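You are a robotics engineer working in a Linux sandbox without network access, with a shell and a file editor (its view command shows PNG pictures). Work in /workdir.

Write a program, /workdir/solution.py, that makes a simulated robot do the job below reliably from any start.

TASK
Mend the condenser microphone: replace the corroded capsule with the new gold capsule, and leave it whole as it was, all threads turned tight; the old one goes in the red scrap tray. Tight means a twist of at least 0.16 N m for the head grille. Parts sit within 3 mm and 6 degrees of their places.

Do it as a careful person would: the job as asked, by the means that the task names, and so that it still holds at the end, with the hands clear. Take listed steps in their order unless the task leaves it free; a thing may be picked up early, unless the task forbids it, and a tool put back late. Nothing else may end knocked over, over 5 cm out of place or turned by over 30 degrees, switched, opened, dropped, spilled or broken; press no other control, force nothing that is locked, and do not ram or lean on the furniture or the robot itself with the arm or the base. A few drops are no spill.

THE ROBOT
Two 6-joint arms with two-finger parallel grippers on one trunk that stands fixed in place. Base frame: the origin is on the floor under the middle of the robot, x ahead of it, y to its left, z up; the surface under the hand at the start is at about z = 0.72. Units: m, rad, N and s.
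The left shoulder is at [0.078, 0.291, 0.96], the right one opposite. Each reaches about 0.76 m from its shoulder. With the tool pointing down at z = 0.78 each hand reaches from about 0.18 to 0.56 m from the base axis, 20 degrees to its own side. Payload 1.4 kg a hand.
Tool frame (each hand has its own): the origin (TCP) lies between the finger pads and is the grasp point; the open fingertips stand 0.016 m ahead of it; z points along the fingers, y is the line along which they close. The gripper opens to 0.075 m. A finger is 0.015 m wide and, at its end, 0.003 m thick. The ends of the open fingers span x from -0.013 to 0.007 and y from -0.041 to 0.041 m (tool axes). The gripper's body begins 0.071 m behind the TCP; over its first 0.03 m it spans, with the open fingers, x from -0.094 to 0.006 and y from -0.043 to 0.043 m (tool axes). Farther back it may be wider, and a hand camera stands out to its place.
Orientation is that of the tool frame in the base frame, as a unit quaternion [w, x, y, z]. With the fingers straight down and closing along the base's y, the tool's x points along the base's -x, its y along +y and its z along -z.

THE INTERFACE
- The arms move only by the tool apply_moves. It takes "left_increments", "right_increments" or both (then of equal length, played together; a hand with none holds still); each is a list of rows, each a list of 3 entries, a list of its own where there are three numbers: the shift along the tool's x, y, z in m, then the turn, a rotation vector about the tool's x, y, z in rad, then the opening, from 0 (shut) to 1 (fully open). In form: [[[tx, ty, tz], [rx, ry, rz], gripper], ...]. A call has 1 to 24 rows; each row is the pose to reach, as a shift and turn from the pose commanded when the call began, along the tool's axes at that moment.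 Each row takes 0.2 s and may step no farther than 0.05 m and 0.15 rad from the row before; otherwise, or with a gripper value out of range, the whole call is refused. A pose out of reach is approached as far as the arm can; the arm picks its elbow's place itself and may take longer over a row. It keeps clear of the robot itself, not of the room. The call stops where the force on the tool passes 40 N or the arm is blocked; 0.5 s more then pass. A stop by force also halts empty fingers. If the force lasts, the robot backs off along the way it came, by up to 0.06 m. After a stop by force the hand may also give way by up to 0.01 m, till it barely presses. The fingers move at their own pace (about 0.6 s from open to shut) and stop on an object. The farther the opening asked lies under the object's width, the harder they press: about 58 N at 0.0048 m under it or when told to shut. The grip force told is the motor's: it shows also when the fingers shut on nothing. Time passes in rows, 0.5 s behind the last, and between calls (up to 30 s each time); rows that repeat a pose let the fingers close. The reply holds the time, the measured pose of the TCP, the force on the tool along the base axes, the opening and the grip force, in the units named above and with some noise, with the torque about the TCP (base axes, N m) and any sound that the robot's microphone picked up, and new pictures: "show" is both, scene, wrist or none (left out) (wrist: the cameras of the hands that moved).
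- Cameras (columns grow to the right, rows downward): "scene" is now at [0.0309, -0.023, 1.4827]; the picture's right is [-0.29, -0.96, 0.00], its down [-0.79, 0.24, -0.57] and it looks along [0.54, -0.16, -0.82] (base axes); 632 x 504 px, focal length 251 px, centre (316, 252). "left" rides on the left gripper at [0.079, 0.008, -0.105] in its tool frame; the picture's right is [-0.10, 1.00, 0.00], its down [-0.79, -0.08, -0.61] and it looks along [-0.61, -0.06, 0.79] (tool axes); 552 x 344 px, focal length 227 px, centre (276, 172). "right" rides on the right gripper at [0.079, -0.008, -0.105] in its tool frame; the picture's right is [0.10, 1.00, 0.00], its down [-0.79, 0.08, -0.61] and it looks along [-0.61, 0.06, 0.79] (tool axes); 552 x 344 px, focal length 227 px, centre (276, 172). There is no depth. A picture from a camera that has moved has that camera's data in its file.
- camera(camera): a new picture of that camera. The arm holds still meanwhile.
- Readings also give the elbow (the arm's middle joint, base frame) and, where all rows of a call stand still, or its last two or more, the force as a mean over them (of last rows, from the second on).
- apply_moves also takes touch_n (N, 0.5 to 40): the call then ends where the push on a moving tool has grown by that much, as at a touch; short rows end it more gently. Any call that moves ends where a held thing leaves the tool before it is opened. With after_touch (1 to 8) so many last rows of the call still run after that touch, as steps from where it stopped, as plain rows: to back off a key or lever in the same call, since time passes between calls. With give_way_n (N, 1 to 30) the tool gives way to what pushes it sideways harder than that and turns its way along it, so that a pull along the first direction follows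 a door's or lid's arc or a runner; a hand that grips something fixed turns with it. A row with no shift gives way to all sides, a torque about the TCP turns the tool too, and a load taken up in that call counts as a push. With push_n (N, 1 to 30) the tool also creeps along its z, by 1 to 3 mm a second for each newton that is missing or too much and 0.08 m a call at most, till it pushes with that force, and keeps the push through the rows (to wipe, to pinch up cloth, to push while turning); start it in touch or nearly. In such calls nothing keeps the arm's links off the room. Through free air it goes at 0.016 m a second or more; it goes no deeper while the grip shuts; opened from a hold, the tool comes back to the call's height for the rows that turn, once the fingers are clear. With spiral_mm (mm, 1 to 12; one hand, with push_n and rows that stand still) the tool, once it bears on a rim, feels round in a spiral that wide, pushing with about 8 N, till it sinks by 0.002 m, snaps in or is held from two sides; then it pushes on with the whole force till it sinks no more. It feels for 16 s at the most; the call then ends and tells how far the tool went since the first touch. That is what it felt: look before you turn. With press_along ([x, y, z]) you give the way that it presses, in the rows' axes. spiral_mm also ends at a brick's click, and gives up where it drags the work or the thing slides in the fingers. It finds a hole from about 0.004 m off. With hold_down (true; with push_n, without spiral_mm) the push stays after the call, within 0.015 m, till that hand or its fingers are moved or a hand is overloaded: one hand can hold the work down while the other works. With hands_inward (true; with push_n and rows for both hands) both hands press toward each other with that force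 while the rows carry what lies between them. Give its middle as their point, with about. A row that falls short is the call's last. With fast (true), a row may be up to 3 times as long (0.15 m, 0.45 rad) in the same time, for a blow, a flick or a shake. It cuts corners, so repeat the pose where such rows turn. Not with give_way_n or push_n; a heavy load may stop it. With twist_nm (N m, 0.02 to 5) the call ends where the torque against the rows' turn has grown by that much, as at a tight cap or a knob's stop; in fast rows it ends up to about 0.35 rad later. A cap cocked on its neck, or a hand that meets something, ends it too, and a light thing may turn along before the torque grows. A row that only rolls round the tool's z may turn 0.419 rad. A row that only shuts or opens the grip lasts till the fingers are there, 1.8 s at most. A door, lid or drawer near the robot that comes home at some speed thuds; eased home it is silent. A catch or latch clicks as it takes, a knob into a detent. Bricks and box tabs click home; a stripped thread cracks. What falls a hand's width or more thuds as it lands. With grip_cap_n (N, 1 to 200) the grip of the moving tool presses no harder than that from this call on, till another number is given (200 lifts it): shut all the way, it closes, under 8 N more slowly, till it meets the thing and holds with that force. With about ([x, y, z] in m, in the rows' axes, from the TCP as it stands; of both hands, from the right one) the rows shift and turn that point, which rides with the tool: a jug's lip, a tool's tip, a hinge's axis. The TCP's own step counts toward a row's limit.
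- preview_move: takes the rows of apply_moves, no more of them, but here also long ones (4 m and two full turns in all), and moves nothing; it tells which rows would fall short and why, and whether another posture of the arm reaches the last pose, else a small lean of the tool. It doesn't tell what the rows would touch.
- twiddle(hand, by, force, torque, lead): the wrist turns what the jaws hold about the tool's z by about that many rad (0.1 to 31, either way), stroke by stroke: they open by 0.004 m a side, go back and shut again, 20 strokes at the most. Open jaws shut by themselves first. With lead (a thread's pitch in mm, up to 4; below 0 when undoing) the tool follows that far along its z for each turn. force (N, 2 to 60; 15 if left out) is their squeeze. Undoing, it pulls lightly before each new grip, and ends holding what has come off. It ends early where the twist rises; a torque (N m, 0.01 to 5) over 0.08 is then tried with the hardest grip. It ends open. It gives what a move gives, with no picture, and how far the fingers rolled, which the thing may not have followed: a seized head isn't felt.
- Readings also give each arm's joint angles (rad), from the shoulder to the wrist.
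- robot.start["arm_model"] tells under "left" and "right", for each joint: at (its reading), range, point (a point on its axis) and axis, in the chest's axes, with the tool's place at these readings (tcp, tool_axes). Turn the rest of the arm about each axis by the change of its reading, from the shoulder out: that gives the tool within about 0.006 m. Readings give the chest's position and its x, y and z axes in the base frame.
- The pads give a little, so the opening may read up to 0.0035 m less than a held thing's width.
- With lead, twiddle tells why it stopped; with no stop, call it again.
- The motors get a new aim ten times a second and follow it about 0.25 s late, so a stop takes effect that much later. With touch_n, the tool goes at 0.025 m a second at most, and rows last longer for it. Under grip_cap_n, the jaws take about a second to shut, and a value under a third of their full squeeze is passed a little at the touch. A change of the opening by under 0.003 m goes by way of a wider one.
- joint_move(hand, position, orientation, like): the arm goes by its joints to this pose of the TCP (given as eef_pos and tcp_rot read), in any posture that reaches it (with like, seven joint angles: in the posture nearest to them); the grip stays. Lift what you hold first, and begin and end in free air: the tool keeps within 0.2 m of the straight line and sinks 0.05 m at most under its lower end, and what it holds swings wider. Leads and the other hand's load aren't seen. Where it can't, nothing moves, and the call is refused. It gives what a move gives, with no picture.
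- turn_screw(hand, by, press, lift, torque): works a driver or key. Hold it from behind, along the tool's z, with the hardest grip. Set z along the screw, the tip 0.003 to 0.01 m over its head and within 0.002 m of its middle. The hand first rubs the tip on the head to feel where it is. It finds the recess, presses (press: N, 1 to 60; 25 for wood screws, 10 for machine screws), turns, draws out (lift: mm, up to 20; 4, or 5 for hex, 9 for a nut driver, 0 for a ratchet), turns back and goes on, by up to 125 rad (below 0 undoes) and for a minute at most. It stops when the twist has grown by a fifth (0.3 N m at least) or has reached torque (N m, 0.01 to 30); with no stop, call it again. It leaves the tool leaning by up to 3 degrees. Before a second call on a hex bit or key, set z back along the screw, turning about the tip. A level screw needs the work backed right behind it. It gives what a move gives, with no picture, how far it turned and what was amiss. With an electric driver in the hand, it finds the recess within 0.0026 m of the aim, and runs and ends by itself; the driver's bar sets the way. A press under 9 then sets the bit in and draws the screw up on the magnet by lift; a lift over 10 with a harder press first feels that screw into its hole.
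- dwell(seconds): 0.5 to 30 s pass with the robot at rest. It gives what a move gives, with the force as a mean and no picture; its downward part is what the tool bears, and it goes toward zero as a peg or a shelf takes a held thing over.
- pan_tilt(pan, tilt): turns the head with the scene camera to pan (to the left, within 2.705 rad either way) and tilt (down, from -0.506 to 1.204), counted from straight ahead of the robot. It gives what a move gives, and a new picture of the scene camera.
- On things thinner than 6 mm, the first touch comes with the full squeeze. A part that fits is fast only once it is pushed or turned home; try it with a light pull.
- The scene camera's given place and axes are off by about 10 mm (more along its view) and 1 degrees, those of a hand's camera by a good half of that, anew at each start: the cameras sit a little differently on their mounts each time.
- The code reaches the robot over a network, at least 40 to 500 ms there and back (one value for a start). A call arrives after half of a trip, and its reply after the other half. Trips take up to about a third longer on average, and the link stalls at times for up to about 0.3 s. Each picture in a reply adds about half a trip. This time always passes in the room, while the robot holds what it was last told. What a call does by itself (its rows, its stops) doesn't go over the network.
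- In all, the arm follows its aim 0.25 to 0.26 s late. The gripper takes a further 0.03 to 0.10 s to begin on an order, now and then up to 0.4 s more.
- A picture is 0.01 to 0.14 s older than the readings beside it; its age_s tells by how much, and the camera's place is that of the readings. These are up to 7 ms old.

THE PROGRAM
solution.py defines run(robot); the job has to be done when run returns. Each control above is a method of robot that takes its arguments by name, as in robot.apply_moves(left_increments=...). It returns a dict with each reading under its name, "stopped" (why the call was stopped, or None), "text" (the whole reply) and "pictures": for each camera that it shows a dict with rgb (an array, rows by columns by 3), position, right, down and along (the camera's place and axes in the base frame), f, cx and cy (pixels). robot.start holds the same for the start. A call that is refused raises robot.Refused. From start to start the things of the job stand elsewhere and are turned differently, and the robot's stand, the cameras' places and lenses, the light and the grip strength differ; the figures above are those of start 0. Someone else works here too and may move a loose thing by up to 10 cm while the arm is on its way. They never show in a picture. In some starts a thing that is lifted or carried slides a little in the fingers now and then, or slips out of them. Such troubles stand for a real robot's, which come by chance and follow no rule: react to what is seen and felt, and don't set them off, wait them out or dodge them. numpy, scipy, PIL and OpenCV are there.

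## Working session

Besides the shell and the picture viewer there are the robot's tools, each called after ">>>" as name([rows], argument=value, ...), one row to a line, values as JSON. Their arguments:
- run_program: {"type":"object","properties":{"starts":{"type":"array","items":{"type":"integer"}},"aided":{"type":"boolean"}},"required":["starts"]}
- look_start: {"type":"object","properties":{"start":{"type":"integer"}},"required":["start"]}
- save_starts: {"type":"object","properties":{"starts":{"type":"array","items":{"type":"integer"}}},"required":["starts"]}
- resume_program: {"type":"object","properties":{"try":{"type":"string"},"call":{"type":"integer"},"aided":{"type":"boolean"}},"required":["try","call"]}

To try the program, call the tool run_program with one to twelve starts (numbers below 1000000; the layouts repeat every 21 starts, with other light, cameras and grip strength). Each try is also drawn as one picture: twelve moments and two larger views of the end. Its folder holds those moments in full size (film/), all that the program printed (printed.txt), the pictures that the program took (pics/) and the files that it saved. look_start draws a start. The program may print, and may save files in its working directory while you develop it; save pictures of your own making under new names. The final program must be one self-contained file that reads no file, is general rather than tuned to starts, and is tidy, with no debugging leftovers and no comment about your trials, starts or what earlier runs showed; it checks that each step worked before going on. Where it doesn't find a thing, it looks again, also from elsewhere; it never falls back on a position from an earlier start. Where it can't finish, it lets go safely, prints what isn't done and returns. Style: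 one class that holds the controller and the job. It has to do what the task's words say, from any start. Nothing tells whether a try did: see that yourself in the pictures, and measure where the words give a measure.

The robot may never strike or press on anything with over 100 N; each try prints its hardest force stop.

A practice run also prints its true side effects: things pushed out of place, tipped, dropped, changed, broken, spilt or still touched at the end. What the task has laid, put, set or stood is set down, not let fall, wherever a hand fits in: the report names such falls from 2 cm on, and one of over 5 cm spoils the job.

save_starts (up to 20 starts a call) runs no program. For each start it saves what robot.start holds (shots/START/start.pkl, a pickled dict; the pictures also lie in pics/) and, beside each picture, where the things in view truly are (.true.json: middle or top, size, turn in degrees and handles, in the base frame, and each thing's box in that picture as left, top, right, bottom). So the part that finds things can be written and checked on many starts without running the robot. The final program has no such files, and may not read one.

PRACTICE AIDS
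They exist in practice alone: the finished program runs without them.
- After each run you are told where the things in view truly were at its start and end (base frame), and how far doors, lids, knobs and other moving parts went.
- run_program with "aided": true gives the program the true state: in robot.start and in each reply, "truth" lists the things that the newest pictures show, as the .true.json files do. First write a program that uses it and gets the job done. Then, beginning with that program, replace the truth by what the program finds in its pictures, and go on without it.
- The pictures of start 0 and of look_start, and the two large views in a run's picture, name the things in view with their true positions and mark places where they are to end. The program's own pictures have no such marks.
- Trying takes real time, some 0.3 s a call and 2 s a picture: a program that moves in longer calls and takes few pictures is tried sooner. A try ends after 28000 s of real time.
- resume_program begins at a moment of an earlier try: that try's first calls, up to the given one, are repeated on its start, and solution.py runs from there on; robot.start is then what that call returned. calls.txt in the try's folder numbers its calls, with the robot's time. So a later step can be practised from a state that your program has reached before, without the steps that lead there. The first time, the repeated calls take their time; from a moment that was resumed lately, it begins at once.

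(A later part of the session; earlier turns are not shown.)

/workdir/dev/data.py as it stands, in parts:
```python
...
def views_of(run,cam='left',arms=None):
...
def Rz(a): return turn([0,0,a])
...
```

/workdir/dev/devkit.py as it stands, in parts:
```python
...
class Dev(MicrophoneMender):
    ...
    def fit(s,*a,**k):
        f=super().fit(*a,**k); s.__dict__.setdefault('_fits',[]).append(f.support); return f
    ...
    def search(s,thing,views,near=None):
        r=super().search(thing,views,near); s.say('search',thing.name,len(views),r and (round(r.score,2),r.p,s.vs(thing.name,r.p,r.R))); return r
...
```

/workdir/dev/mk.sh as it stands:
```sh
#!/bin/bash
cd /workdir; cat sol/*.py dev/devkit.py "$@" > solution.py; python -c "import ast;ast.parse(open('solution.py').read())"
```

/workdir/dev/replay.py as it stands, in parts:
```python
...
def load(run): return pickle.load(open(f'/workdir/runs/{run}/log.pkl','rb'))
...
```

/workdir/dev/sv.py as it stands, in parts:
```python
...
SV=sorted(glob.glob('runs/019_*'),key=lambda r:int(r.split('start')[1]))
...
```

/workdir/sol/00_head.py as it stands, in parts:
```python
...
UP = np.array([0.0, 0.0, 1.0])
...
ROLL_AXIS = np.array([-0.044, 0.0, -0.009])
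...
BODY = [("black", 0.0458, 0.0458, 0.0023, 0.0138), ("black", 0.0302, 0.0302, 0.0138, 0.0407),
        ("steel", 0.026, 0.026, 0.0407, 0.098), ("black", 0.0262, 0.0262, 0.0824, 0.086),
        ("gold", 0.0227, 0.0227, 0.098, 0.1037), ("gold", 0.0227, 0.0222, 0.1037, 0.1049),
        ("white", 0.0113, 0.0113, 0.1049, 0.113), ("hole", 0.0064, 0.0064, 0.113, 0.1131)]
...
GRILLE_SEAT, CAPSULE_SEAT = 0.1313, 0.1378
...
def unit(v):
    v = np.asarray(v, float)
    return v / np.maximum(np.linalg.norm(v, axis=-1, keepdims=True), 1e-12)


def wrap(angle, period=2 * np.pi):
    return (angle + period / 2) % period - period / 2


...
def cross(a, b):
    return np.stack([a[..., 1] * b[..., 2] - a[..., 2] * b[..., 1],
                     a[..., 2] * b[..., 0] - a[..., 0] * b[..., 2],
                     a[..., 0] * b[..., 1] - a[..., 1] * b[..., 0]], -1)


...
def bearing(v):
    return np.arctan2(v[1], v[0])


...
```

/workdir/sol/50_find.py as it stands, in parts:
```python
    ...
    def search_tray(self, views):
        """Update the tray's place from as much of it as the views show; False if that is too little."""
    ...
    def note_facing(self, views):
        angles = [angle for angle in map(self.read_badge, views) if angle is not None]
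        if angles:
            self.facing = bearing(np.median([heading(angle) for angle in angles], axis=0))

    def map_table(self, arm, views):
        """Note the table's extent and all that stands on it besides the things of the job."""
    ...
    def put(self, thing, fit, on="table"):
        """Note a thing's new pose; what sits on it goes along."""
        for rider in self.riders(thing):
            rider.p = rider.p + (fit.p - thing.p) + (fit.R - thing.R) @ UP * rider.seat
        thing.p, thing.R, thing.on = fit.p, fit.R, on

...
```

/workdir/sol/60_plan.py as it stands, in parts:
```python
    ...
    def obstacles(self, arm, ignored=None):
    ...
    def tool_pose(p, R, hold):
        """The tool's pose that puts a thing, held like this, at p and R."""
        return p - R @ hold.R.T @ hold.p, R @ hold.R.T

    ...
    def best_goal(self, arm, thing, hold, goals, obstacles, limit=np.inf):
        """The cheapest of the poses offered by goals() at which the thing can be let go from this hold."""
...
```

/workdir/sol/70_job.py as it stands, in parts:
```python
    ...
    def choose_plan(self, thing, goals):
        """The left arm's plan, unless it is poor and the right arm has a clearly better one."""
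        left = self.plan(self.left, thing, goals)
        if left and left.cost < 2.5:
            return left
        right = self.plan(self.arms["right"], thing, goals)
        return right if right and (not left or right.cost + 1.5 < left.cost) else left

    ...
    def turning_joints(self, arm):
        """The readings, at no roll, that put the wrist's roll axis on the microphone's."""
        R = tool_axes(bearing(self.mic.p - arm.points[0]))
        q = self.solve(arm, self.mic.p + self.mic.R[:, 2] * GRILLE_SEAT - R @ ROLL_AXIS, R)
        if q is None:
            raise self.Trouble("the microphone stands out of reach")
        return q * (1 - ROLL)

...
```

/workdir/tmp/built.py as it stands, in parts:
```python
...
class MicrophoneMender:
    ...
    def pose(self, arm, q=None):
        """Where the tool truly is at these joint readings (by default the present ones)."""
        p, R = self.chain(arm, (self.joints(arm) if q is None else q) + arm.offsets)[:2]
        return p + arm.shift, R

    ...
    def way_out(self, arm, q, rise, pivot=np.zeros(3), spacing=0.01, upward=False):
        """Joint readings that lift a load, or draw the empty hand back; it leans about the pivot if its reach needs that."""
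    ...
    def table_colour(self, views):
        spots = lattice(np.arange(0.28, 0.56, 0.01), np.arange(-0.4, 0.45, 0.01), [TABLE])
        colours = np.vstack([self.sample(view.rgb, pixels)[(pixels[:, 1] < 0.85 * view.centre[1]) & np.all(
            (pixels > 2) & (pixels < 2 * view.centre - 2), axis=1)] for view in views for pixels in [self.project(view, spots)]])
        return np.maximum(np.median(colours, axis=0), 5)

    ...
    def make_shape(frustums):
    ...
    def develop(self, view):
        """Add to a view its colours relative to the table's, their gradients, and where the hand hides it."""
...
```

```bash
cd /workdir; cat dev/devkit.py dev/replay.py dev/res.py tmp/t7.py dev/sv.py dev/data.py
```

```text
import pickle, time, traceback
np.set_printoptions(precision=4,suppress=True,linewidth=220)
TN={'microphone':('microphone body',0.0565),'grille':('head grille',0.0),'corroded capsule':('corroded capsule',-0.0075),'gold capsule':('gold capsule',-0.0075)}
class Dev(MicrophoneMender):
    def __init__(s,robot,resume=None,out=None):
        resume=resume or globals().get('RESUME')
        s._base=resume['call'] if resume else 0; s._log=[['start',{},robot.start]]; s._out=out or open('dev.txt','w'); s._snaps={}; s._depth=0; s._t0=time.process_time()
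        s._resumed=bool(resume)
        if resume:
            s.__dict__.update(pickle.loads(resume['state'])); s.robot=robot; s.state=robot.start
        else: super().__init__(robot)
    def n(s): return s._base+len(s._log)-1
    def snap(s): s._snaps.setdefault(s.n(),pickle.dumps({k:v for k,v in s.__dict__.items() if k not in ('robot','state') and not k.startswith('_')}))
    def say(s,*a): print(f'[{s.n()} t={s.state["time"]:.0f}]'+' '*s._depth,*a,file=s._out); s._out.flush()
    def call(s,name,**k):
        r=super().call(name,**k)
        s._log.append([name,k,r])
        x=[l for l in r['text'].split('\n') if not l.startswith(('left_','right_','chest','head pan','time')) and l.strip() and 'picture' not in l.lower() and 'joints allow' not in l]
        if x: s.say('>',name,' | '.join(x)[:300])
        return r
    def rep(s,arm,tag=''):
        h=arm.side; r=s.state; p,R=s.pose(arm)
        s.say(tag,'p',p,'z',R[:,2].round(3),'dq',((arm.command-s.joints(arm))*1000).round().astype(int),'roll',round(s.joints(arm)[5],3),'F',r[h+'_contact_force'],'w',r[h+'_width'])
    def truth(s,name,fresh=False):
        for _,_,r in reversed(s._log):
            for t in r.get('truth',[]) or []:
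                if t['name']==name and 'centre' in t: return t
            if fresh and r.get('pictures'): return None
    def vs(s,name,p,R):
        tn,h=TN[name]; t=s.truth(tn,True)
        if not t: return 'notruth'
        return f"T{t['centre']} y{t['yaw']} t{t['tilt']} d{((p+R[:,2]*h-t['centre'])*1000).round(1)} yaw{np.degrees(bearing(R[:,0])):.0f} tilt{np.degrees(np.arccos(np.clip(R[2,2],-1,1))):.1f}"
    def save(s):
        s.snap(); pickle.dump(dict(base=s._base,log=s._log,snaps=s._snaps),open('log.pkl','wb'))
    def survey(s):
        if s._resumed: return
        super().survey(); s.say('SURVEY',s.level,'mic',s.vs('microphone',s.mic.p,s.mic.R),'gold',s.gold.p,'tray',s.tray.p,'cpu',round(time.process_time()-s._t0))
    def advance(s):
        s.snap(); s.say('== ADVANCE',[(t.name[:4],t.on,t.home) for t in s.things],'cpu',round(time.process_time()-s._t0))
        try: super().advance()
        except s.Trouble as e: s.say('!!',type(e).__name__,e); raise
    def fit(s,*a,**k):
        f=super().fit(*a,**k); s.__dict__.setdefault('_fits',[]).append(f.support); return f
    def sup(s): 
        x=np.round(s.__dict__.get('_fits',[]),2); s._fits=[]; return f'sup {x.max():.2f}' if len(x) else 'sup -'
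    def track(s,thing,view):
        s.sup(); b=thing.p; r=super().track(thing,view); s.say('track',thing.name,r,s.sup(),'moved',((thing.p-b)*1000).round(1),s.vs(thing.name,thing.p,thing.R)); return r
    def track_rider(s,thing,view):
        s.sup(); r=super().track_rider(thing,view); s.say('rider',thing.name,r,s.sup(),'rel',((thing.p-s.mic.p)@s.mic.R*1000).round(1),s.vs(thing.name,thing.p,thing.R)); return r
    def gauge_hold(s,arm,view):
        s.sup(); super().gauge_hold(arm,view); l=view.load[0]; s.say('hold',arm.load.name,s.sup(),(arm.hold.p*1000).round(1),'up',arm.hold.R[:,2].round(3),s.vs(arm.load.name,l.p,l.R))
    def search(s,thing,views,near=None):
        r=super().search(thing,views,near); s.say('search',thing.name,len(views),r and (round(r.score,2),r.p,s.vs(thing.name,r.p,r.R))); return r
    def read_badge(s,view):
        r=super().read_badge(view); r is not None and s.say('badge yaw',round(np.degrees(wrap(r+np.pi/2)),1)); return r
    def plan(s,arm,thing,goals,pose=None):
        t=time.process_time(); r=super().plan(arm,thing,goals,pose)
        if pose is None and goals.__name__!='there': s.say('plan',arm.side,thing.name,goals.__name__,r and (round(r.cost,2),r.hold.p,r.hold.R[:,2].round(2)),f'{time.process_time()-t:.1f}s')
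        return r
def _trace(name,after):
    f=getattr(MicrophoneMender,name,None)
    if f is None: return
    def g(s,*a,**k):
        d=[x.side if hasattr(x,'side') else x.name if hasattr(x,'name') else round(x,4) if isinstance(x,float) else x if isinstance(x,(int,str)) else '' for x in a]
        if not after and name!='take_over': s.say(name,*d)
        s._depth+=1
        try: r=f(s,*a,**k)
        finally: s._depth-=1
        arm=a[0] if a and hasattr(a[0],'side') else None
        if after and arm:
            x=''
            if name in('trim','lower','wiggle','press','line_up') and arm.load and s.mic.p is not None and np.linalg.norm(s.off_axis(arm)[:2])<0.02: x=f'foot {(s.off_axis(arm)*1000).round(1)}'
            if name=='trim': x+=f' miss {(s.entry_miss(arm,a[1])*1000).round(2)}'
            if name=='settle': x=f'miss {((s.pose(arm,a[1])[0]-s.pose(arm)[0])*1000).round(1)}'
            s.rep(arm,f"{name} {' '.join(map(str,d[1:]))} {x} {'' if r is None or isinstance(r,dict) else r}")
        elif after: s.say(name,*d,'->',r)
        return r
    setattr(Dev,name,g)
for _n in 'pick set_down scrap plug_in put_on unscrew screw_down straddle find take_over land enter stand_clear plan_halfway approach_mic retreat find_tray'.split(): _trace(_n,False)
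for _n in 'go come_down lift settle grasp lower press wiggle trim roll comes_free tighten let_go search_tray lies_in_tray'.split(): _trace(_n,True)
def run(robot):
    s=Dev(robot)
    try: experiment(s)
    except Exception:
        s.say(traceback.format_exc()); print('EXC',traceback.format_exc()[-600:])
    finally: s.say('END cpu',round(time.process_time()-s._t0)); s.save()
import glob,sys,pickle,os,numpy as np
sys.path.insert(0,'/workdir/dev')
import viz
src=''.join(open(f).read() for f in sorted(glob.glob('/workdir/sol/*.py')))+open('/workdir/dev/devkit.py').read()
open('/workdir/tmp/built.py','w').write(src)
exec(compile(src,'/workdir/tmp/built.py','exec'))
class Done(Exception): pass
class Replay:
    class Refused(Exception): pass
    def __init__(s,D,n,until): s.D=D; s.i=n-D['base']; s.start=D['log'][s.i][2]; s.until=until
    def __getattr__(s,name):
        def f(**k):
            s.i+=1
            if s.i>=len(s.D['log']) or s.i+s.D['base']>s.until: raise Done()
            e=s.D['log'][s.i]
            if e[0]!=name or e[1].get('show')!=k.get('show'): print('REPLAY DIVERGES at',s.i+s.D['base']); raise Done()
            return e[2]
        return f
def load(run): return pickle.load(open(f'/workdir/runs/{run}/log.pkl','rb'))
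def at(run,n,until=10**9,out=sys.stdout):
    D=load(run) if isinstance(run,str) else run
    if n==0: return Dev(Replay(D,0,until),out=out)
    return Dev(Replay(D,n,until),dict(call=n,state=D['snaps'][n]),out=out)
def upto(run,n,quiet=True):
    """state just as call n returned (and all computing after it done)"""
    D=load(run) if isinstance(run,str) else run
    k=max([c for c in D['snaps'] if c<n] or [0]); s=at(D,k,n,open(os.devnull,'w') if quiet else sys.stdout)
    try: s.mend()
    except Done: pass
    s._out=sys.stdout; s._depth=0
    return s
def view_at(s,D,n):
    r=D['log'][n-D['base']][2]; cam=[c for c in r['pictures'] if c!='scene'][0]
    v=s.develop(s.view_of(cam,r)); v.truth={t['name']:t for t in r.get('truth',[]) or [] if 'centre' in t}; return v
def up(view,sc,gamma=0.8):
    im=np.clip(255*(view.rgb[...,::-1]/255.)**gamma,0,255).astype(np.uint8)
    return cv2.resize(im,None,fx=sc,fy=sc,interpolation=cv2.INTER_CUBIC)
def cut(im,uv,half,sc,label=''):
    u,v=(np.array(uv)*sc).astype(int); h=int(half*sc)
    im=cv2.copyMakeBorder(im,h,h,h,h,cv2.BORDER_CONSTANT); u=np.clip(u,0,im.shape[1]-2*h); v=np.clip(v,0,im.shape[0]-2*h)
    c=np.ascontiguousarray(im[v:v+2*h,u:u+2*h][::-1,::-1]); cv2.putText(c,str(label),(3,14),0,0.5,(0,255,0),1); return c
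def Rz(a): return turn([0,0,a])
def draw(m,v,things,sc=4,gamma=0.7):
    im=up(v,sc,gamma=gamma)
    for t in things:
        e=m.outline(v,t,[o for o in things if o is not t])
        if not len(e.points): continue
        px=m.project(v,t.p+e.points@t.R.T); off,cl=m.find_edges(v,e,px,2)
        ok=(cl>0.5)&(np.abs(off)<1.2)
        viz.dots(im,px[ok],sc,(0,255,0),1); viz.dots(im,px[~ok],sc,(255,0,255),1)
    return im
# usage: res.py RUN CALL  -> tmp/resume.py
import sys,pickle
run,n=sys.argv[1],int(sys.argv[2])
D=pickle.load(open(f'{run}/log.pkl','rb')); print(sorted(D['snaps']))
open('tmp/resume.py','w').write(f"\nRESUME=dict(call={n},state={D['snaps'][n]!r})\n")
import sys; sys.path.insert(0,'dev')
from sv import *
import time
def sv2(r):
    m,V=views_of(r[5:]); V=[v for k,v in V.items() if k>0]; L=m.left
    L.droop=np.zeros(6); L.white=m.table_colour(V); T={}
    for v in V: m.develop(v); T.update(v.truth)
    L.landmarks=pickle.load(open(f'tmp/lm_{r[9:]}.pkl','rb'))
    g=m.search(m.mic,V); m.put(m.mic,m.fit(g,g.views,[.01]*3+[.005]*3)); m.level=m.mic.p[2]
    m.put(m.gold,m.search(m.gold,V)); m.search_tray(V); m.map_table(L,V)
    return m,V,T
def desc(m,arm,p,R):
    out=unit((p-arm.points[0])*[1,1,0]); side=cross(UP,out)
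    return f'lean{np.arctan2(R[:,2]@out,-R[2,2]):.2f} sw{R[:,2]@side:.2f} roll{np.arctan2(R[:,0]@side,R[:,1]@side):.2f}'
def show(m,tag,thing,goals):
    t=time.time(); pl=None
    for arm in m.arms.values():
        pl=m.plan(arm,thing,goals)
        if pl: break
    if not pl: print('  ',tag,'NONE',round(time.time()-t,1)); return
    g=m.best_goal(arm,thing,pl.hold,goals,m.obstacles(arm,thing))
    print('  ',tag,arm.side,f'cost {pl.cost:.2f} t{time.time()-t:.1f} hold',pl.hold.p[2],'up',pl.hold.R[:,2].round(2),'pick',desc(m,arm,*m.tool_pose(thing.p,thing.R,pl.hold)),'put',desc(m,arm,*m.tool_pose(g.p,g.R,pl.hold)),g.p.round(3),'tilt',round(np.arccos(min(1,g.R[2,2])),2)); return g
if __name__=='__main__':
  for r in SV[:10]:
    m,V,T=sv2(r); L=m.left; print(r,L.white,m.mic.p,m.gold.p)
    q=m.turning_joints(L); w=m.way_up(L,q,0.075,ROLL_AXIS); print('   turn',q,'hover',w[-1],desc(m,L,*m.pose(L,w[-1])))
    m.mic.shape=m.make_shape(BODY); m.facing=np.radians(T['microphone body']['yaw']+90)
    m.old.p=m.mic.p+UP*CAPSULE_SEAT; m.old.R=Rz(m.facing-np.pi/2)
    p,R=m.pose(L,q); hold=Record(p=ROLL_AXIS,R=R.T); t=time.time()
    g=m.best_goal(L,m.grille,hold,m.aside,m.obstacles(L)); print('   aside',g.p,g.cost,desc(m,L,*m.pose(L,g.q)),round(time.time()-t,1))
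    m.grille.p,m.grille.R,m.grille.on=g.p,g.R,'table'
    show(m,'old',m.old,m.in_tray); m.old.p=None
    show(m,'gold',m.gold,m.in_socket); m.gold.p=m.mic.p+UP*CAPSULE_SEAT; m.gold.on='mic'
    show(m,'grille',m.grille,m.on_boss)
import sys; sys.path.insert(0,'dev')
from data import *
import glob
SV=sorted(glob.glob('runs/019_*'),key=lambda r:int(r.split('start')[1]))
def survey(r):
    m,V=views_of(r[5:]); V=[v for k,v in V.items() if k>0]
    T={}
    for v in V: T.update(v.truth)
    for v in V: m.develop(v)
    return m,V,T
import sys; sys.path.insert(0,'dev')
from load import *
import viz,copy
def getrun(run):
    L=pickle.load(open(f'runs/{run}/log.pkl','rb')); base=pickle.load(open(f'runs/{run}/base.pkl','rb')) if __import__('os').path.exists(f'runs/{run}/base.pkl') else 0
    return L,base
def views_of(run,cam='left',arms=None):
    L,base=getrun(run)
    s0=pickle.load(open('shots/0/start.pkl','rb')); m=offline(s0)
    snap=arms or L[-1][3]; snap=snap.get('arms',snap)
    for h,d in snap.items(): m.arms[h].__dict__.update(d)
    out={}
    for i,x in enumerate(L):
        if 'left_eef_pos' in x[2]: last=x[2]
        if cam in (x[2].get('pictures') or {}) and 'last' in dir():
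            v=m.view_of(cam,{**last,**x[2]}); v.truth={t['name']:t for t in x[2].get('truth',[]) or [] if 'centre' in t}; v.n=i+base; out[i+base]=v
    return m,out
def up(view,sc,box=None,gamma=0.8):
    im=np.clip(255*(view.rgb[...,::-1]/255.)**gamma,0,255).astype(np.uint8)
    return cv2.resize(im,None,fx=sc,fy=sc,interpolation=cv2.INTER_CUBIC)
def cut(im,uv,half,sc,label=''):
    u,v=(np.array(uv)*sc).astype(int); h=int(half*sc)
    im=cv2.copyMakeBorder(im,h,h,h,h,cv2.BORDER_CONSTANT); u=np.clip(u,0,im.shape[1]-2*h); v=np.clip(v,0,im.shape[0]-2*h)
    c=np.ascontiguousarray(im[v:v+2*h,u:u+2*h][::-1,::-1]); cv2.putText(c,str(label),(3,14),0,0.5,(0,255,0),1); return c
def Rz(a): return turn([0,0,a])
def draw(m,v,things,sc=4,gamma=0.7,res=False):
    im=up(v,sc,gamma=gamma)
    for t in things:
        e=m.outline(v,t,[o for o in things if o is not t])
        if not len(e.points): continue
        px=m.project(v,t.p+e.points@t.R.T); off,cl=m.find_edges(v,e,px,2)
        ok=(cl>0.5)&(np.abs(off)<1.2)
        viz.dots(im,px[ok],sc,(0,255,0),1); viz.dots(im,px[~ok],sc,(255,0,255),1)
    return im
```

```bash
cd /workdir; cat dev/load.py; ls tmp/lm_*; cat > tmp/t7.py <<'EOF'
import sys; sys.path.insert(0,'dev')
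from sv import *
import time
def sv2(r):
    m,V=views_of(r[5:]); V=[v for k,v in V.items() if k>0]; L=m.left
    L.droop=np.zeros(6); L.white=m.table_colour(V); T={}
    for v in V: m.develop(v); T.update(v.truth)
    L.landmarks=pickle.load(open(f'tmp/lm_{r[9:]}.pkl','rb'))
    g=m.search(m.mic,V); m.put(m.mic,m.fit(g,g.views,[.01]*3+[.005]*3)); m.level=m.mic.p[2]
    m.note_facing(V)
    m.put(m.gold,m.search(m.gold,V)); m.search_tray(V); m.map_table(L,V)
    return m,V,T
def desc(m,arm,p,R):
    out=unit((p-arm.points[0])*[1,1,0]); side=cross(UP,out)
    return f'lean{np.arctan2(R[:,2]@out,-R[2,2]):.2f} sw{R[:,2]@side:.2f} roll{np.arctan2(R[:,0]@side,R[:,1]@side):.2f}'
def show(m,tag,thing,goals):
    t=time.time(); pl=m.choose_plan(thing,goals)
    if not pl: print('  ',tag,'NONE',round(time.time()-t,1)); return
    arm=pl.arm
    g=m.best_goal(arm,thing,pl.hold,goals,m.obstacles(arm,thing))
    print('  ',tag,arm.side,f'cost {pl.cost:.2f} t{time.time()-t:.1f} hold',pl.hold.p[2],'up',pl.hold.R[:,2].round(2),'pick',desc(m,arm,*m.tool_pose(thing.p,thing.R,pl.hold)),'put',desc(m,arm,*m.tool_pose(g.p,g.R,pl.hold)),g.p.round(3),'tilt',round(np.arccos(min(1,g.R[2,2])),2),'yaw',round(np.degrees(wrap(bearing(g.R[:,1])-m.facing,np.pi)))); return g
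if __name__=='__main__':
  for r in SV:
    try: m,V,T=sv2(r)
    except Exception as e: print(r,'ERR',e); continue
    L=m.left; print(r,m.mic.p,m.gold.p,m.facing and round(np.degrees(wrap(m.facing+np.pi/2)-np.radians(T['microphone body']['yaw']))))
    q=m.turning_joints(L); w=m.way_out(L,q,0.075,ROLL_AXIS); print('   turn',q,'hover',w[-1],desc(m,L,*m.pose(L,w[-1])))
    m.mic.shape=m.make_shape(BODY); m.facing=np.radians(T['microphone body']['yaw']-90)
    m.old.p=m.mic.p+UP*CAPSULE_SEAT; m.old.R=Rz(m.facing-np.pi/2)
    p,R=m.pose(L,q); hold=Record(p=ROLL_AXIS,R=R.T); t=time.time()
    g=m.best_goal(L,m.grille,hold,m.aside,m.obstacles(L)); print('   aside',g.p,g.cost,desc(m,L,*m.pose(L,g.q)),round(time.time()-t,1))
    m.grille.p,m.grille.R,m.grille.on=g.p,g.R,'table'
    show(m,'old',m.old,m.in_tray); m.old.p=None
    g=show(m,'gold',m.gold,m.in_socket); m.gold.p=m.mic.p+UP*CAPSULE_SEAT; m.gold.on='mic'
    if g and abs(wrap(bearing(g.R[:,1])-m.facing,np.pi))>0.05:
        m.gold.R=g.R; show(m,'gold2',m.gold,m.in_socket)
    show(m,'grille',m.grille,m.on_boss)
EOF
timeout 550 python tmp/t7.py
```

```text
import glob,types,sys,pickle,numpy as np
np.set_printoptions(precision=4,suppress=True,linewidth=200)
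src=''.join(open(f).read() for f in sorted(glob.glob('/workdir/sol/*.py')))
open('/workdir/tmp/built.py','w').write(src)
exec(compile(src,'/workdir/tmp/built.py','exec'))
def offline(start):
    return MicrophoneMender(Record(start=start))
tmp/lm_start0.pkl
tmp/lm_start1.pkl
tmp/lm_start10.pkl
tmp/lm_start14.pkl
tmp/lm_start15.pkl
tmp/lm_start19.pkl
tmp/lm_start20.pkl
tmp/lm_start26.pkl
tmp/lm_start27.pkl
tmp/lm_start3.pkl
tmp/lm_start5.pkl
tmp/lm_start6.pkl
runs/019_start0 [0.3397 0.1277 0.7175] [0.4561 0.093  0.749 ] 1
   turn [ 0.55    0.3508  1.9748  0.8567  1.5433 -0.    ] hover [ 0.55    0.2436  1.7964  1.1423  1.5433 -0.    ] lean0.00 sw-0.00 roll-0.02
   aside [0.3    0.28   0.7508] 0.8807507761872798 lean0.00 sw0.00 roll0.99 0.0
   old right cost 0.73 t6.9 hold 0.004 up [-0.34  0.   -0.94] pick lean0.35 sw-0.05 roll0.15 put lean-0.20 sw0.00 roll-0.00 [ 0.456 -0.24   0.751] tilt 0.55 yaw -39
   gold left cost 1.29 t0.3 hold 0.004 up [-0.05  0.   -1.  ] pick lean0.01 sw0.05 roll-1.31 put lean0.01 sw0.05 roll-1.39 [0.342 0.127 0.855] tilt 0.0 yaw 0
   grille left cost 0.68 t0.6 hold 0.004 up [-0.1  0.  -1. ] pick lean0.07 sw-0.07 roll0.72 put lean0.10 sw0.02 roll-0.16 [0.342 0.127 0.854] tilt 0.0 yaw 42
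runs/019_start1 [0.4688 0.2719 0.7175] [0.5811 0.3684 0.7482] 3
   turn [ 0.065   0.6282  1.5399  0.942   1.5551 -0.    ] hover [ 0.065   0.5554  1.35    1.2047  1.5551 -0.    ] lean0.00 sw-0.00 roll-0.01
   aside [0.38   0.14   0.7508] 0.1308627531788667 lean0.00 sw0.00 roll-0.02 0.0
   old left cost 0.60 t0.2 hold 0.004 up [-0.05  0.   -1.  ] pick lean0.05 sw0.00 roll-0.07 put lean0.70 sw0.00 roll-0.00 [ 0.468 -0.104  0.75 ] tilt 0.65 yaw -45
   gold left cost 0.69 t0.1 hold 0.004 up [-0.34  0.   -0.94] pick lean0.19 sw-0.30 roll1.00 put lean0.35 sw0.02 roll-0.06 [0.471 0.273 0.855] tilt 0.0 yaw 0
   grille left cost 0.41 t0.5 hold 0.004 up [-0.3   0.   -0.96] pick lean0.30 sw0.02 roll-0.07 put lean0.30 sw0.02 roll-0.06 [0.471 0.273 0.854] tilt 0.0 yaw -90
runs/019_start3 [0.5227 0.2098 0.7142] [0.5334 0.4209 0.7458] 2
   turn [0.1898 0.8776 1.11   1.1442 1.5715 0.    ] hover [0.1898 0.8541 0.8538 1.424  1.5715 0.    ] lean0.00 sw0.00 roll0.09
   aside [0.36   0.14   0.7475] 0.1707166669807489 lean-0.00 sw0.00 roll0.20 0.0
   old left cost 0.63 t0.4 hold 0.004 up [-0.2   0.   -0.98] pick lean0.20 sw-0.02 roll0.09 put lean0.70 sw0.00 roll0.00 [0.54  0.06  0.748] tilt 0.5 yaw -11
   gold left cost 0.67 t0.1 hold 0.004 up [-0.34  0.   -0.94] pick lean0.15 sw0.32 roll-1.12 put lean0.35 sw-0.03 roll0.08 [0.524 0.211 0.852] tilt 0.0 yaw 0
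   grille left cost 0.40 t0.6 hold 0.004 up [-0.3   0.   -0.96] pick lean0.30 sw0.03 roll-0.10 put lean0.29 sw0.06 roll-0.19 [0.524 0.211 0.851] tilt 0.0 yaw -74
runs/019_start5 [0.4795 0.0369 0.7211] [ 0.4562 -0.0672  0.753 ] -2
   turn [ 0.558   1.0108  0.8513  1.2072  1.6259 -0.    ] hover [ 0.5579  0.9014  0.7596  1.3283  1.6258 -0.    ] lean0.08 sw-0.00 roll-0.02
   aside [0.34   0.14   0.7544] 0.23836187017722008 lean0.00 sw0.00 roll0.02 0.0
   old right cost 0.82 t1.9 hold 0.004 up [-0.48  0.   -0.88] pick lean0.37 sw-0.34 roll0.72 put lean-0.20 sw-0.00 roll-0.00 [ 0.456 -0.312  0.753] tilt 0.7 yaw 4
   gold left cost 1.23 t0.2 hold 0.004 up [-0.34  0.   -0.94] pick lean0.35 sw-0.02 roll0.06 put lean0.32 sw0.15 roll-0.43 [0.481 0.037 0.859] tilt 0.0 yaw 0
   grille left cost 0.64 t0.6 hold 0.004 up [-0.3   0.   -0.96] pick lean0.30 sw0.04 roll-0.12 put lean0.26 sw0.16 roll-0.55 [0.481 0.037 0.858] tilt 0.0 yaw -61
runs/019_start6 [0.4778 0.1071 0.7143] [0.6561 0.253  0.7456] 1
   turn [0.4307 0.8275 1.2052 1.1073 1.5433 0.    ] hover [ 0.4307  0.7891  0.9734  1.3775  1.5433 -0.    ] lean0.00 sw-0.00 roll0.01
   aside [0.36   0.22   0.7476] 0.3734171722411409 lean0.00 sw-0.00 roll0.21 0.0
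   old right cost 1.20 t2.3 hold 0.004 up [-0.72  0.   -0.7 ] pick lean0.79 sw-0.15 roll0.15 put lean0.25 sw0.00 roll0.00 [ 0.556 -0.256  0.748] tilt 0.55 yaw -27
   gold left cost 3.36 t1.0 hold 0.004 up [-0.05 -0.39 -0.92] pick lean0.40 sw0.07 roll-1.61 put lean0.37 sw-0.17 roll-1.03 [0.48  0.107 0.852] tilt 0.0 yaw 0
   grille left cost 0.40 t0.3 hold 0.004 up [-0.3   0.   -0.96] pick lean0.30 sw-0.04 roll0.13 put lean0.30 sw0.01 roll-0.04 [0.48  0.107 0.851] tilt 0.0 yaw 58
runs/019_start10 [0.5408 0.2153 0.7093] [0.5031 0.4277 0.7423] -2
   turn [ 0.173   0.9738  0.9487  1.2231  1.6083 -0.    ] hover [ 0.173   0.8461  0.8882  1.3313  1.6081 -0.    ] lean0.08 sw-0.00 roll-0.02
   aside [0.38   0.14   0.7426] 0.1153672649097448 lean0.00 sw-0.00 roll0.10 0.0
   old left cost 0.59 t0.1 hold 0.004 up [-0.2   0.   -0.98] pick lean0.19 sw-0.06 roll0.31 put lean0.70 sw-0.00 roll0.00 [ 0.448 -0.16   0.744] tilt 0.5 yaw -22
   gold left cost 1.31 t0.2 hold 0.004 up [-0.48  0.   -0.88] pick lean0.24 sw0.43 roll-1.05 put lean0.48 sw-0.15 roll0.28 [0.543 0.216 0.847] tilt 0.0 yaw 0
   grille left cost 0.40 t0.5 hold 0.004 up [-0.3   0.   -0.96] pick lean0.30 sw0.02 roll-0.07 put lean0.30 sw0.05 roll-0.17 [0.543 0.216 0.846] tilt 0.0 yaw -62
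runs/019_start14 [0.3085 0.1735 0.7211] [0.4135 0.1956 0.7285] None
   turn [ 0.4653  0.1735  2.1906  0.7199  1.6008 -0.    ] hover [0.4653 0.0538 2.0007 1.0295 1.6008 0.    ] lean0.00 sw0.00 roll-0.02
   aside [0.38   0.44   0.7544] 1.2351903992787872 lean0.00 sw0.00 roll0.09 0.1
   old left cost 0.64 t0.3 hold 0.004 up [ 0.1  0.  -1. ] pick lean-0.08 sw-0.07 roll-0.72 put lean0.70 sw0.00 roll-0.00 [ 0.44  -0.024  0.751] tilt 0.8 yaw -54
   gold left cost 9.30 t0.8 hold 0.011 up [-0.95  0.   -0.32] pick lean-0.10 sw0.43 roll1.34 put lean1.08 sw-0.74 roll0.37 [0.31  0.174 0.859] tilt 0.0 yaw -90
   gold2 left cost 0.78 t0.1 hold 0.004 up [-0.2   0.   -0.98] pick lean0.13 sw-0.15 roll0.85 put lean0.15 sw0.13 roll-0.71 [0.31  0.174 0.859] tilt 0.0 yaw 0
   grille left cost 0.41 t0.4 hold 0.004 up [-0.3   0.   -0.96] pick lean0.30 sw-0.01 roll0.02 put lean0.30 sw0.02 roll-0.07 [0.31  0.174 0.858] tilt 0.0 yaw 76
runs/019_start15 [0.5579 0.1806 0.7113] [0.5822 0.0925 0.745 ] 2
   turn [0.2342 1.1395 0.6365 1.4181 1.5677 0.    ] hover [0.2342 0.8778 0.845  1.3114 1.5678 0.    ] lean0.16 sw0.00 roll0.01
   aside [0.36   0.16   0.7446] 0.17276246035171006 lean0.00 sw0.00 roll-0.22 0.0
   old right cost 4.11 t1.8 hold 0.004 up [-0.59  0.56 -0.58] pick lean0.90 sw-0.39 roll1.06 put lean0.25 sw0.00 roll0.00 [ 0.58  -0.264  0.741] tilt 0.79 yaw 17
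   gold left cost 3.13 t1.0 hold 0.004 up [-0.47  0.2  -0.86] pick lean0.44 sw0.31 roll-0.19 put lean0.51 sw0.18 roll0.09 [0.559 0.181 0.849] tilt 0.0 yaw 0
   grille left cost 0.64 t1.0 hold 0.004 up [-0.3   0.   -0.96] pick lean0.30 sw0.01 roll-0.04 put lean0.18 sw-0.24 roll0.94 [0.559 0.181 0.848] tilt 0.0 yaw 58
runs/019_start19 [0.5075 0.0835 0.7116] [0.3484 0.2981 0.7472] -3
   turn [0.4464 1.0213 0.8406 1.2406 1.5689 0.    ] hover [0.4465 0.9009 0.7706 1.3511 1.569  0.    ] lean0.08 sw-0.00 roll0.01
   aside [0.34   0.08   0.7449] 0.4286863570907873 lean0.00 sw-0.00 roll0.21 0.0
   old left cost 0.68 t0.2 hold 0.004 up [-0.2   0.   -0.98] pick lean0.14 sw0.14 roll-0.78 put lean0.70 sw0.00 roll0.00 [ 0.496 -0.164  0.746] tilt 0.5 yaw -66
   gold left cost 0.66 t0.1 hold 0.004 up [-0.34  0.   -0.94] pick lean0.25 sw-0.24 roll0.74 put lean0.25 sw0.24 roll-0.75 [0.51  0.085 0.849] tilt 0.0 yaw 0
   grille left cost 0.53 t0.7 hold 0.004 up [-0.3   0.   -0.96] pick lean0.30 sw-0.04 roll0.12 put lean0.27 sw0.13 roll-0.44 [0.51  0.085 0.848] tilt 0.0 yaw -87
runs/019_start20 [0.3523 0.1607 0.7209] [0.452  0.4328 0.7521] -1
   turn [ 0.4386  0.3247  1.9902  0.7479  1.5539 -0.    ] hover [0.4386 0.2191 1.8077 1.036  1.5539 0.    ] lean-0.00 sw0.00 roll-0.04
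   aside [0.5    0.1    0.7542] 0.6271558861507565 lean0.00 sw0.00 roll0.41 0.0
   old left cost 1.08 t0.5 hold 0.004 up [-0.05  0.   -1.  ] pick lean0.04 sw-0.02 roll0.50 put lean0.70 sw-0.00 roll0.00 [ 0.476 -0.183  0.753] tilt 0.65 yaw 5
   gold left cost 0.48 t0.1 hold 0.004 up [-0.34  0.   -0.94] pick lean0.31 sw-0.15 roll0.42 put lean0.31 sw-0.17 roll0.48 [0.354 0.162 0.859] tilt 0.0 yaw 0
   grille left cost 0.58 t0.4 hold 0.004 up [-0.3   0.   -0.96] pick lean0.28 sw-0.11 roll0.35 put lean0.22 sw-0.20 roll0.74 [0.354 0.162 0.857] tilt 0.0 yaw -81
runs/019_start26 [0.4792 0.0378 0.723 ] [ 0.4557 -0.0659  0.7548] 0
   turn [ 0.5577  1.0061  0.8618  1.2022  1.6262 -0.    ] hover [ 0.5576  0.8981  0.7668  1.3252  1.626  -0.    ] lean0.08 sw0.00 roll-0.02
   aside [0.34   0.14   0.7563] 0.23855148549662597 lean0.00 sw0.00 roll0.02 0.0
   old right cost 0.84 t2.1 hold 0.004 up [-0.48  0.   -0.88] pick lean0.37 sw-0.34 roll0.72 put lean-0.20 sw0.00 roll0.00 [ 0.456 -0.312  0.755] tilt 0.7 yaw 4
   gold left cost 2.22 t0.6 hold 0.004 up [-0.34  0.   -0.94] pick lean0.33 sw-0.14 roll0.38 put lean0.32 sw0.15 roll-0.43 [0.48  0.038 0.861] tilt 0.0 yaw 0
   grille left cost 0.48 t0.7 hold 0.004 up [-0.3   0.   -0.96] pick lean0.30 sw0.04 roll-0.12 put lean0.26 sw0.16 roll-0.55 [0.48  0.038 0.86 ] tilt 0.0 yaw -61
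runs/019_start27 [0.4767 0.1075 0.7153] [0.6545 0.2527 0.7469] 0
   turn [0.4303 0.8238 1.2111 1.1051 1.5437 0.    ] hover [ 0.4303  0.7845  0.9804  1.375   1.5437 -0.    ] lean0.00 sw-0.00 roll0.01
   aside [0.34   0.18   0.7486] 0.2888258792658723 lean0.00 sw-0.00 roll0.04 0.0
   old right cost 1.17 t2.5 hold 0.004 up [-0.72  0.   -0.7 ] pick lean0.79 sw-0.15 roll0.15 put lean0.25 sw-0.00 roll0.00 [ 0.556 -0.256  0.749] tilt 0.55 yaw -27
   gold left cost 3.35 t1.3 hold 0.004 up [-0.32 -0.39 -0.87] pick lean0.40 sw0.34 roll-1.55 put lean0.52 sw0.09 roll-1.04 [0.478 0.108 0.853] tilt 0.0 yaw 0
   grille left cost 0.39 t0.4 hold 0.004 up [-0.3   0.   -0.96] pick lean0.30 sw0.00 roll-0.01 put lean0.30 sw0.01 roll-0.04 [0.478 0.108 0.852] tilt 0.0 yaw 58
```

```bash
cd /workdir; dev/mk.sh dev/job.py; wc -l solution.py; tail -5 solution.py
```

```text
1640 solution.py
    except Exception:
        s.say(traceback.format_exc()); print('EXC',traceback.format_exc()[-600:])
    finally: s.say('END cpu',round(time.process_time()-s._t0)); s.save()
def experiment(s):
    s.mend()
```

>>> run_program(starts=[3,10,14,15], aided=true)

```text
start 3: the program ran to its end; ended at 604 s after 251 calls; force stops 0; side effects: none; picture: runs/022_start3/film.png
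truly, at the start (base frame, m): microphone body middle [0.524, 0.206, 0.777], turned -106.0 degrees; gold capsule middle [0.536, 0.419, 0.744], turned -11.0 degrees; head grille middle [0.524, 0.206, 0.852], turned -106.0 degrees; red scrap tray top [0.536, 0.058, 0.724], turned 14.0 degrees; red scrap tray middle [0.536, 0.058, 0.732], turned 14.0 degrees; capsule holder middle [0.563, 0.351, 0.729], turned -87.0 degrees
truly, at the end (base frame, m): microphone body middle [0.525, 0.21, 0.777], turned -176.0 degrees; head grille middle [0.525, 0.21, 0.852], turned -9.0 degrees; corroded capsule middle [0.547, 0.052, 0.732], turned -111.0 degrees; red scrap tray top [0.536, 0.058, 0.724], turned 14.0 degrees; capsule holder middle [0.563, 0.351, 0.729], turned -87.0 degrees
The corroded capsule is in the scrap tray.
The gold capsule is seated.
The grille is screwed back on tight.

start 10: the program ran to its end; ended at 923 s after 371 calls; force stops 0; side effects: none; picture: runs/022_start10/film.png
truly, at the start (base frame, m): microphone body middle [0.541, 0.224, 0.777], turned -118.0 degrees; gold capsule middle [0.503, 0.437, 0.744], turned -11.0 degrees; head grille middle [0.541, 0.224, 0.852], turned -118.0 degrees; red scrap tray top [0.445, -0.143, 0.724], turned -95.0 degrees; red scrap tray middle [0.445, -0.143, 0.732], turned -95.0 degrees; capsule holder middle [0.48, 0.385, 0.729], turned -85.0 degrees
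truly, at the end (base frame, m): microphone body middle [0.542, 0.226, 0.777], turned -115.0 degrees; head grille middle [0.551, 0.224, 0.854], turned -9.0 degrees; corroded capsule middle [0.447, -0.141, 0.732], turned -148.0 degrees; red scrap tray top [0.445, -0.143, 0.724], turned -95.0 degrees; capsule holder middle [0.48, 0.385, 0.729], turned -85.0 degrees; red scrap tray middle [0.445, -0.143, 0.732], turned -95.0 degrees; yellow jack plug middle [0.608, 0.44, 0.727], turned -180.0 degrees
Trying again: the grille is not on the microphone.
Trying again: the grille is not on the microphone.
Trying again: the grille is not on the microphone.
Trying again: the grille is not on the microphone.
Trying again: the grille is not on the microphone.
Trying again: the grille is not on the microphone.
Trying again: the grille is not on the microphone.
Trying again: the grille is not on the microphone.
Trying again: the grille is not on the microphone.
Trying again: the grille is not on the microphone.
Trying again: the grille is not on the microphone.
Trying again: the grille is not on the microphone.
Trying again: the grille is not on the microphone.
The corroded capsule is in the scrap tray.
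The gold capsule is seated.
Not done: the grille is not screwed back on tight.

start 14: the program ran to its end; ended at 6443 s after 4005 calls; force stops 0; side effects: none; picture: runs/022_start14/film.png
truly, at the start (base frame, m): microphone body middle [0.323, 0.179, 0.777], turned -76.0 degrees; gold capsule middle [0.43, 0.209, 0.728], turned 180.0 degrees; head grille middle [0.323, 0.179, 0.852], turned -76.0 degrees; red scrap tray top [0.454, -0.015, 0.724], turned 58.0 degrees; capsule holder middle [0.418, 0.292, 0.729], turned -96.0 degrees; red scrap tray middle [0.454, -0.015, 0.732], turned 58.0 degrees; yellow jack plug middle [0.558, 0.34, 0.727], turned -180.0 degrees; yellow jack plug middle [0.592, 0.34, 0.727], turned 180.0 degrees; green jack plug middle [0.625, 0.34, 0.727], turned -180.0 degrees; yellow session lead middle [0.575, 0.475, 0.723]
truly, at the end (base frame, m): microphone body middle [0.327, 0.177, 0.777], turned 155.0 degrees; gold capsule middle [0.327, 0.177, 0.85], turned 155.0 degrees; head grille middle [0.488, 0.171, 0.753], turned -138.0 degrees; corroded capsule middle [0.464, -0.017, 0.732], turned -148.0 degrees; red scrap tray top [0.454, -0.015, 0.724], turned 58.0 degrees; capsule holder middle [0.418, 0.292, 0.729], turned -96.0 degrees; yellow jack plug middle [0.558, 0.34, 0.727], turned -180.0 degrees; yellow session lead middle [0.575, 0.475, 0.723]; yellow jack plug middle [0.592, 0.34, 0.727], turned 180.0 degrees
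Trying again: the grille is not tight on its seat.
Trying again: the grille is not tight on its seat.
Trying again: the grille is not tight on its seat.
Trying again: the left arm was stopped: stopped in row 10 (left hand): the held thing left the tool; the commanded pose is now the measured one.
Trying again: the grille slipped out of the fingers.
Trying again: the grille is not tight on its seat.
Trying again: the grille is not tight on its seat.
Trying again: the grille is not tight on its seat.
Trying again: the grille is not tight on its seat.
Trying again: the grille is not tight on its seat.
The corroded capsule is in the scrap tray.
The gold capsule is seated.
Not done: the grille is not screwed back on tight.

start 15: the program ran to its end; ended at 1805 s after 762 calls; force stops 0; side effects: none; picture: runs/022_start15/film.png
truly, at the start (base frame, m): microphone body middle [0.542, 0.181, 0.777], turned -103.0 degrees; gold capsule middle [0.567, 0.092, 0.744], turned -96.0 degrees; head grille middle [0.542, 0.181, 0.852], turned -103.0 degrees; red scrap tray top [0.56, -0.256, 0.724], turned -69.0 degrees; capsule holder middle [0.553, 0.293, 0.729], turned -91.0 degrees; red scrap tray middle [0.56, -0.256, 0.732], turned -69.0 degrees
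truly, at the end (base frame, m): microphone body middle [0.528, 0.173, 0.777], turned 64.0 degrees; gold capsule middle [0.567, 0.092, 0.744], turned -96.0 degrees; head grille middle [0.595, 0.229, 0.747], turned -97.0 degrees; corroded capsule middle [0.589, 0.225, 0.735], turned 70.0 degrees; red scrap tray top [0.56, -0.256, 0.724], turned -69.0 degrees; capsule holder middle [0.553, 0.293, 0.729], turned -91.0 degrees; red scrap tray middle [0.56, -0.256, 0.732], turned -69.0 degrees
Trying again: the left arm was stopped: stopped in row 1 (left hand): the held thing left the tool; the commanded pose is now the measured one.
Trying again: the left arm was stopped: stopped in row 14 (left hand): the held thing left the tool; the commanded pose is now the measured one.
Trying again: the microphone is not where it was.
Trying again: the microphone is not where it was.
Trying again: the microphone cannot be found.
Trying again: the microphone is not where it was.
Trying again: the microphone is not where it was.
Trying again: the microphone is not where it was.
Trying again: the microphone cannot be found.
Trying again: the microphone cannot be found.
Trying again: the microphone cannot be found.
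Trying again: the microphone is not where it was.
Trying again: the microphone cannot be found.
Trying again: the microphone is not where it was.
Trying again: the microphone cannot be found.
Trying again: the microphone cannot be found.
Trying again: the microphone is not where it was.
Trying again: the microphone is not where it was.
Trying again: the microphone is not where it was.
Trying again: the microphone cannot be found.
Not done: the corroded capsule is not in the scrap tray.
Not done: the gold capsule is not seated.
Not done: the grille is not screwed back on tight.
```

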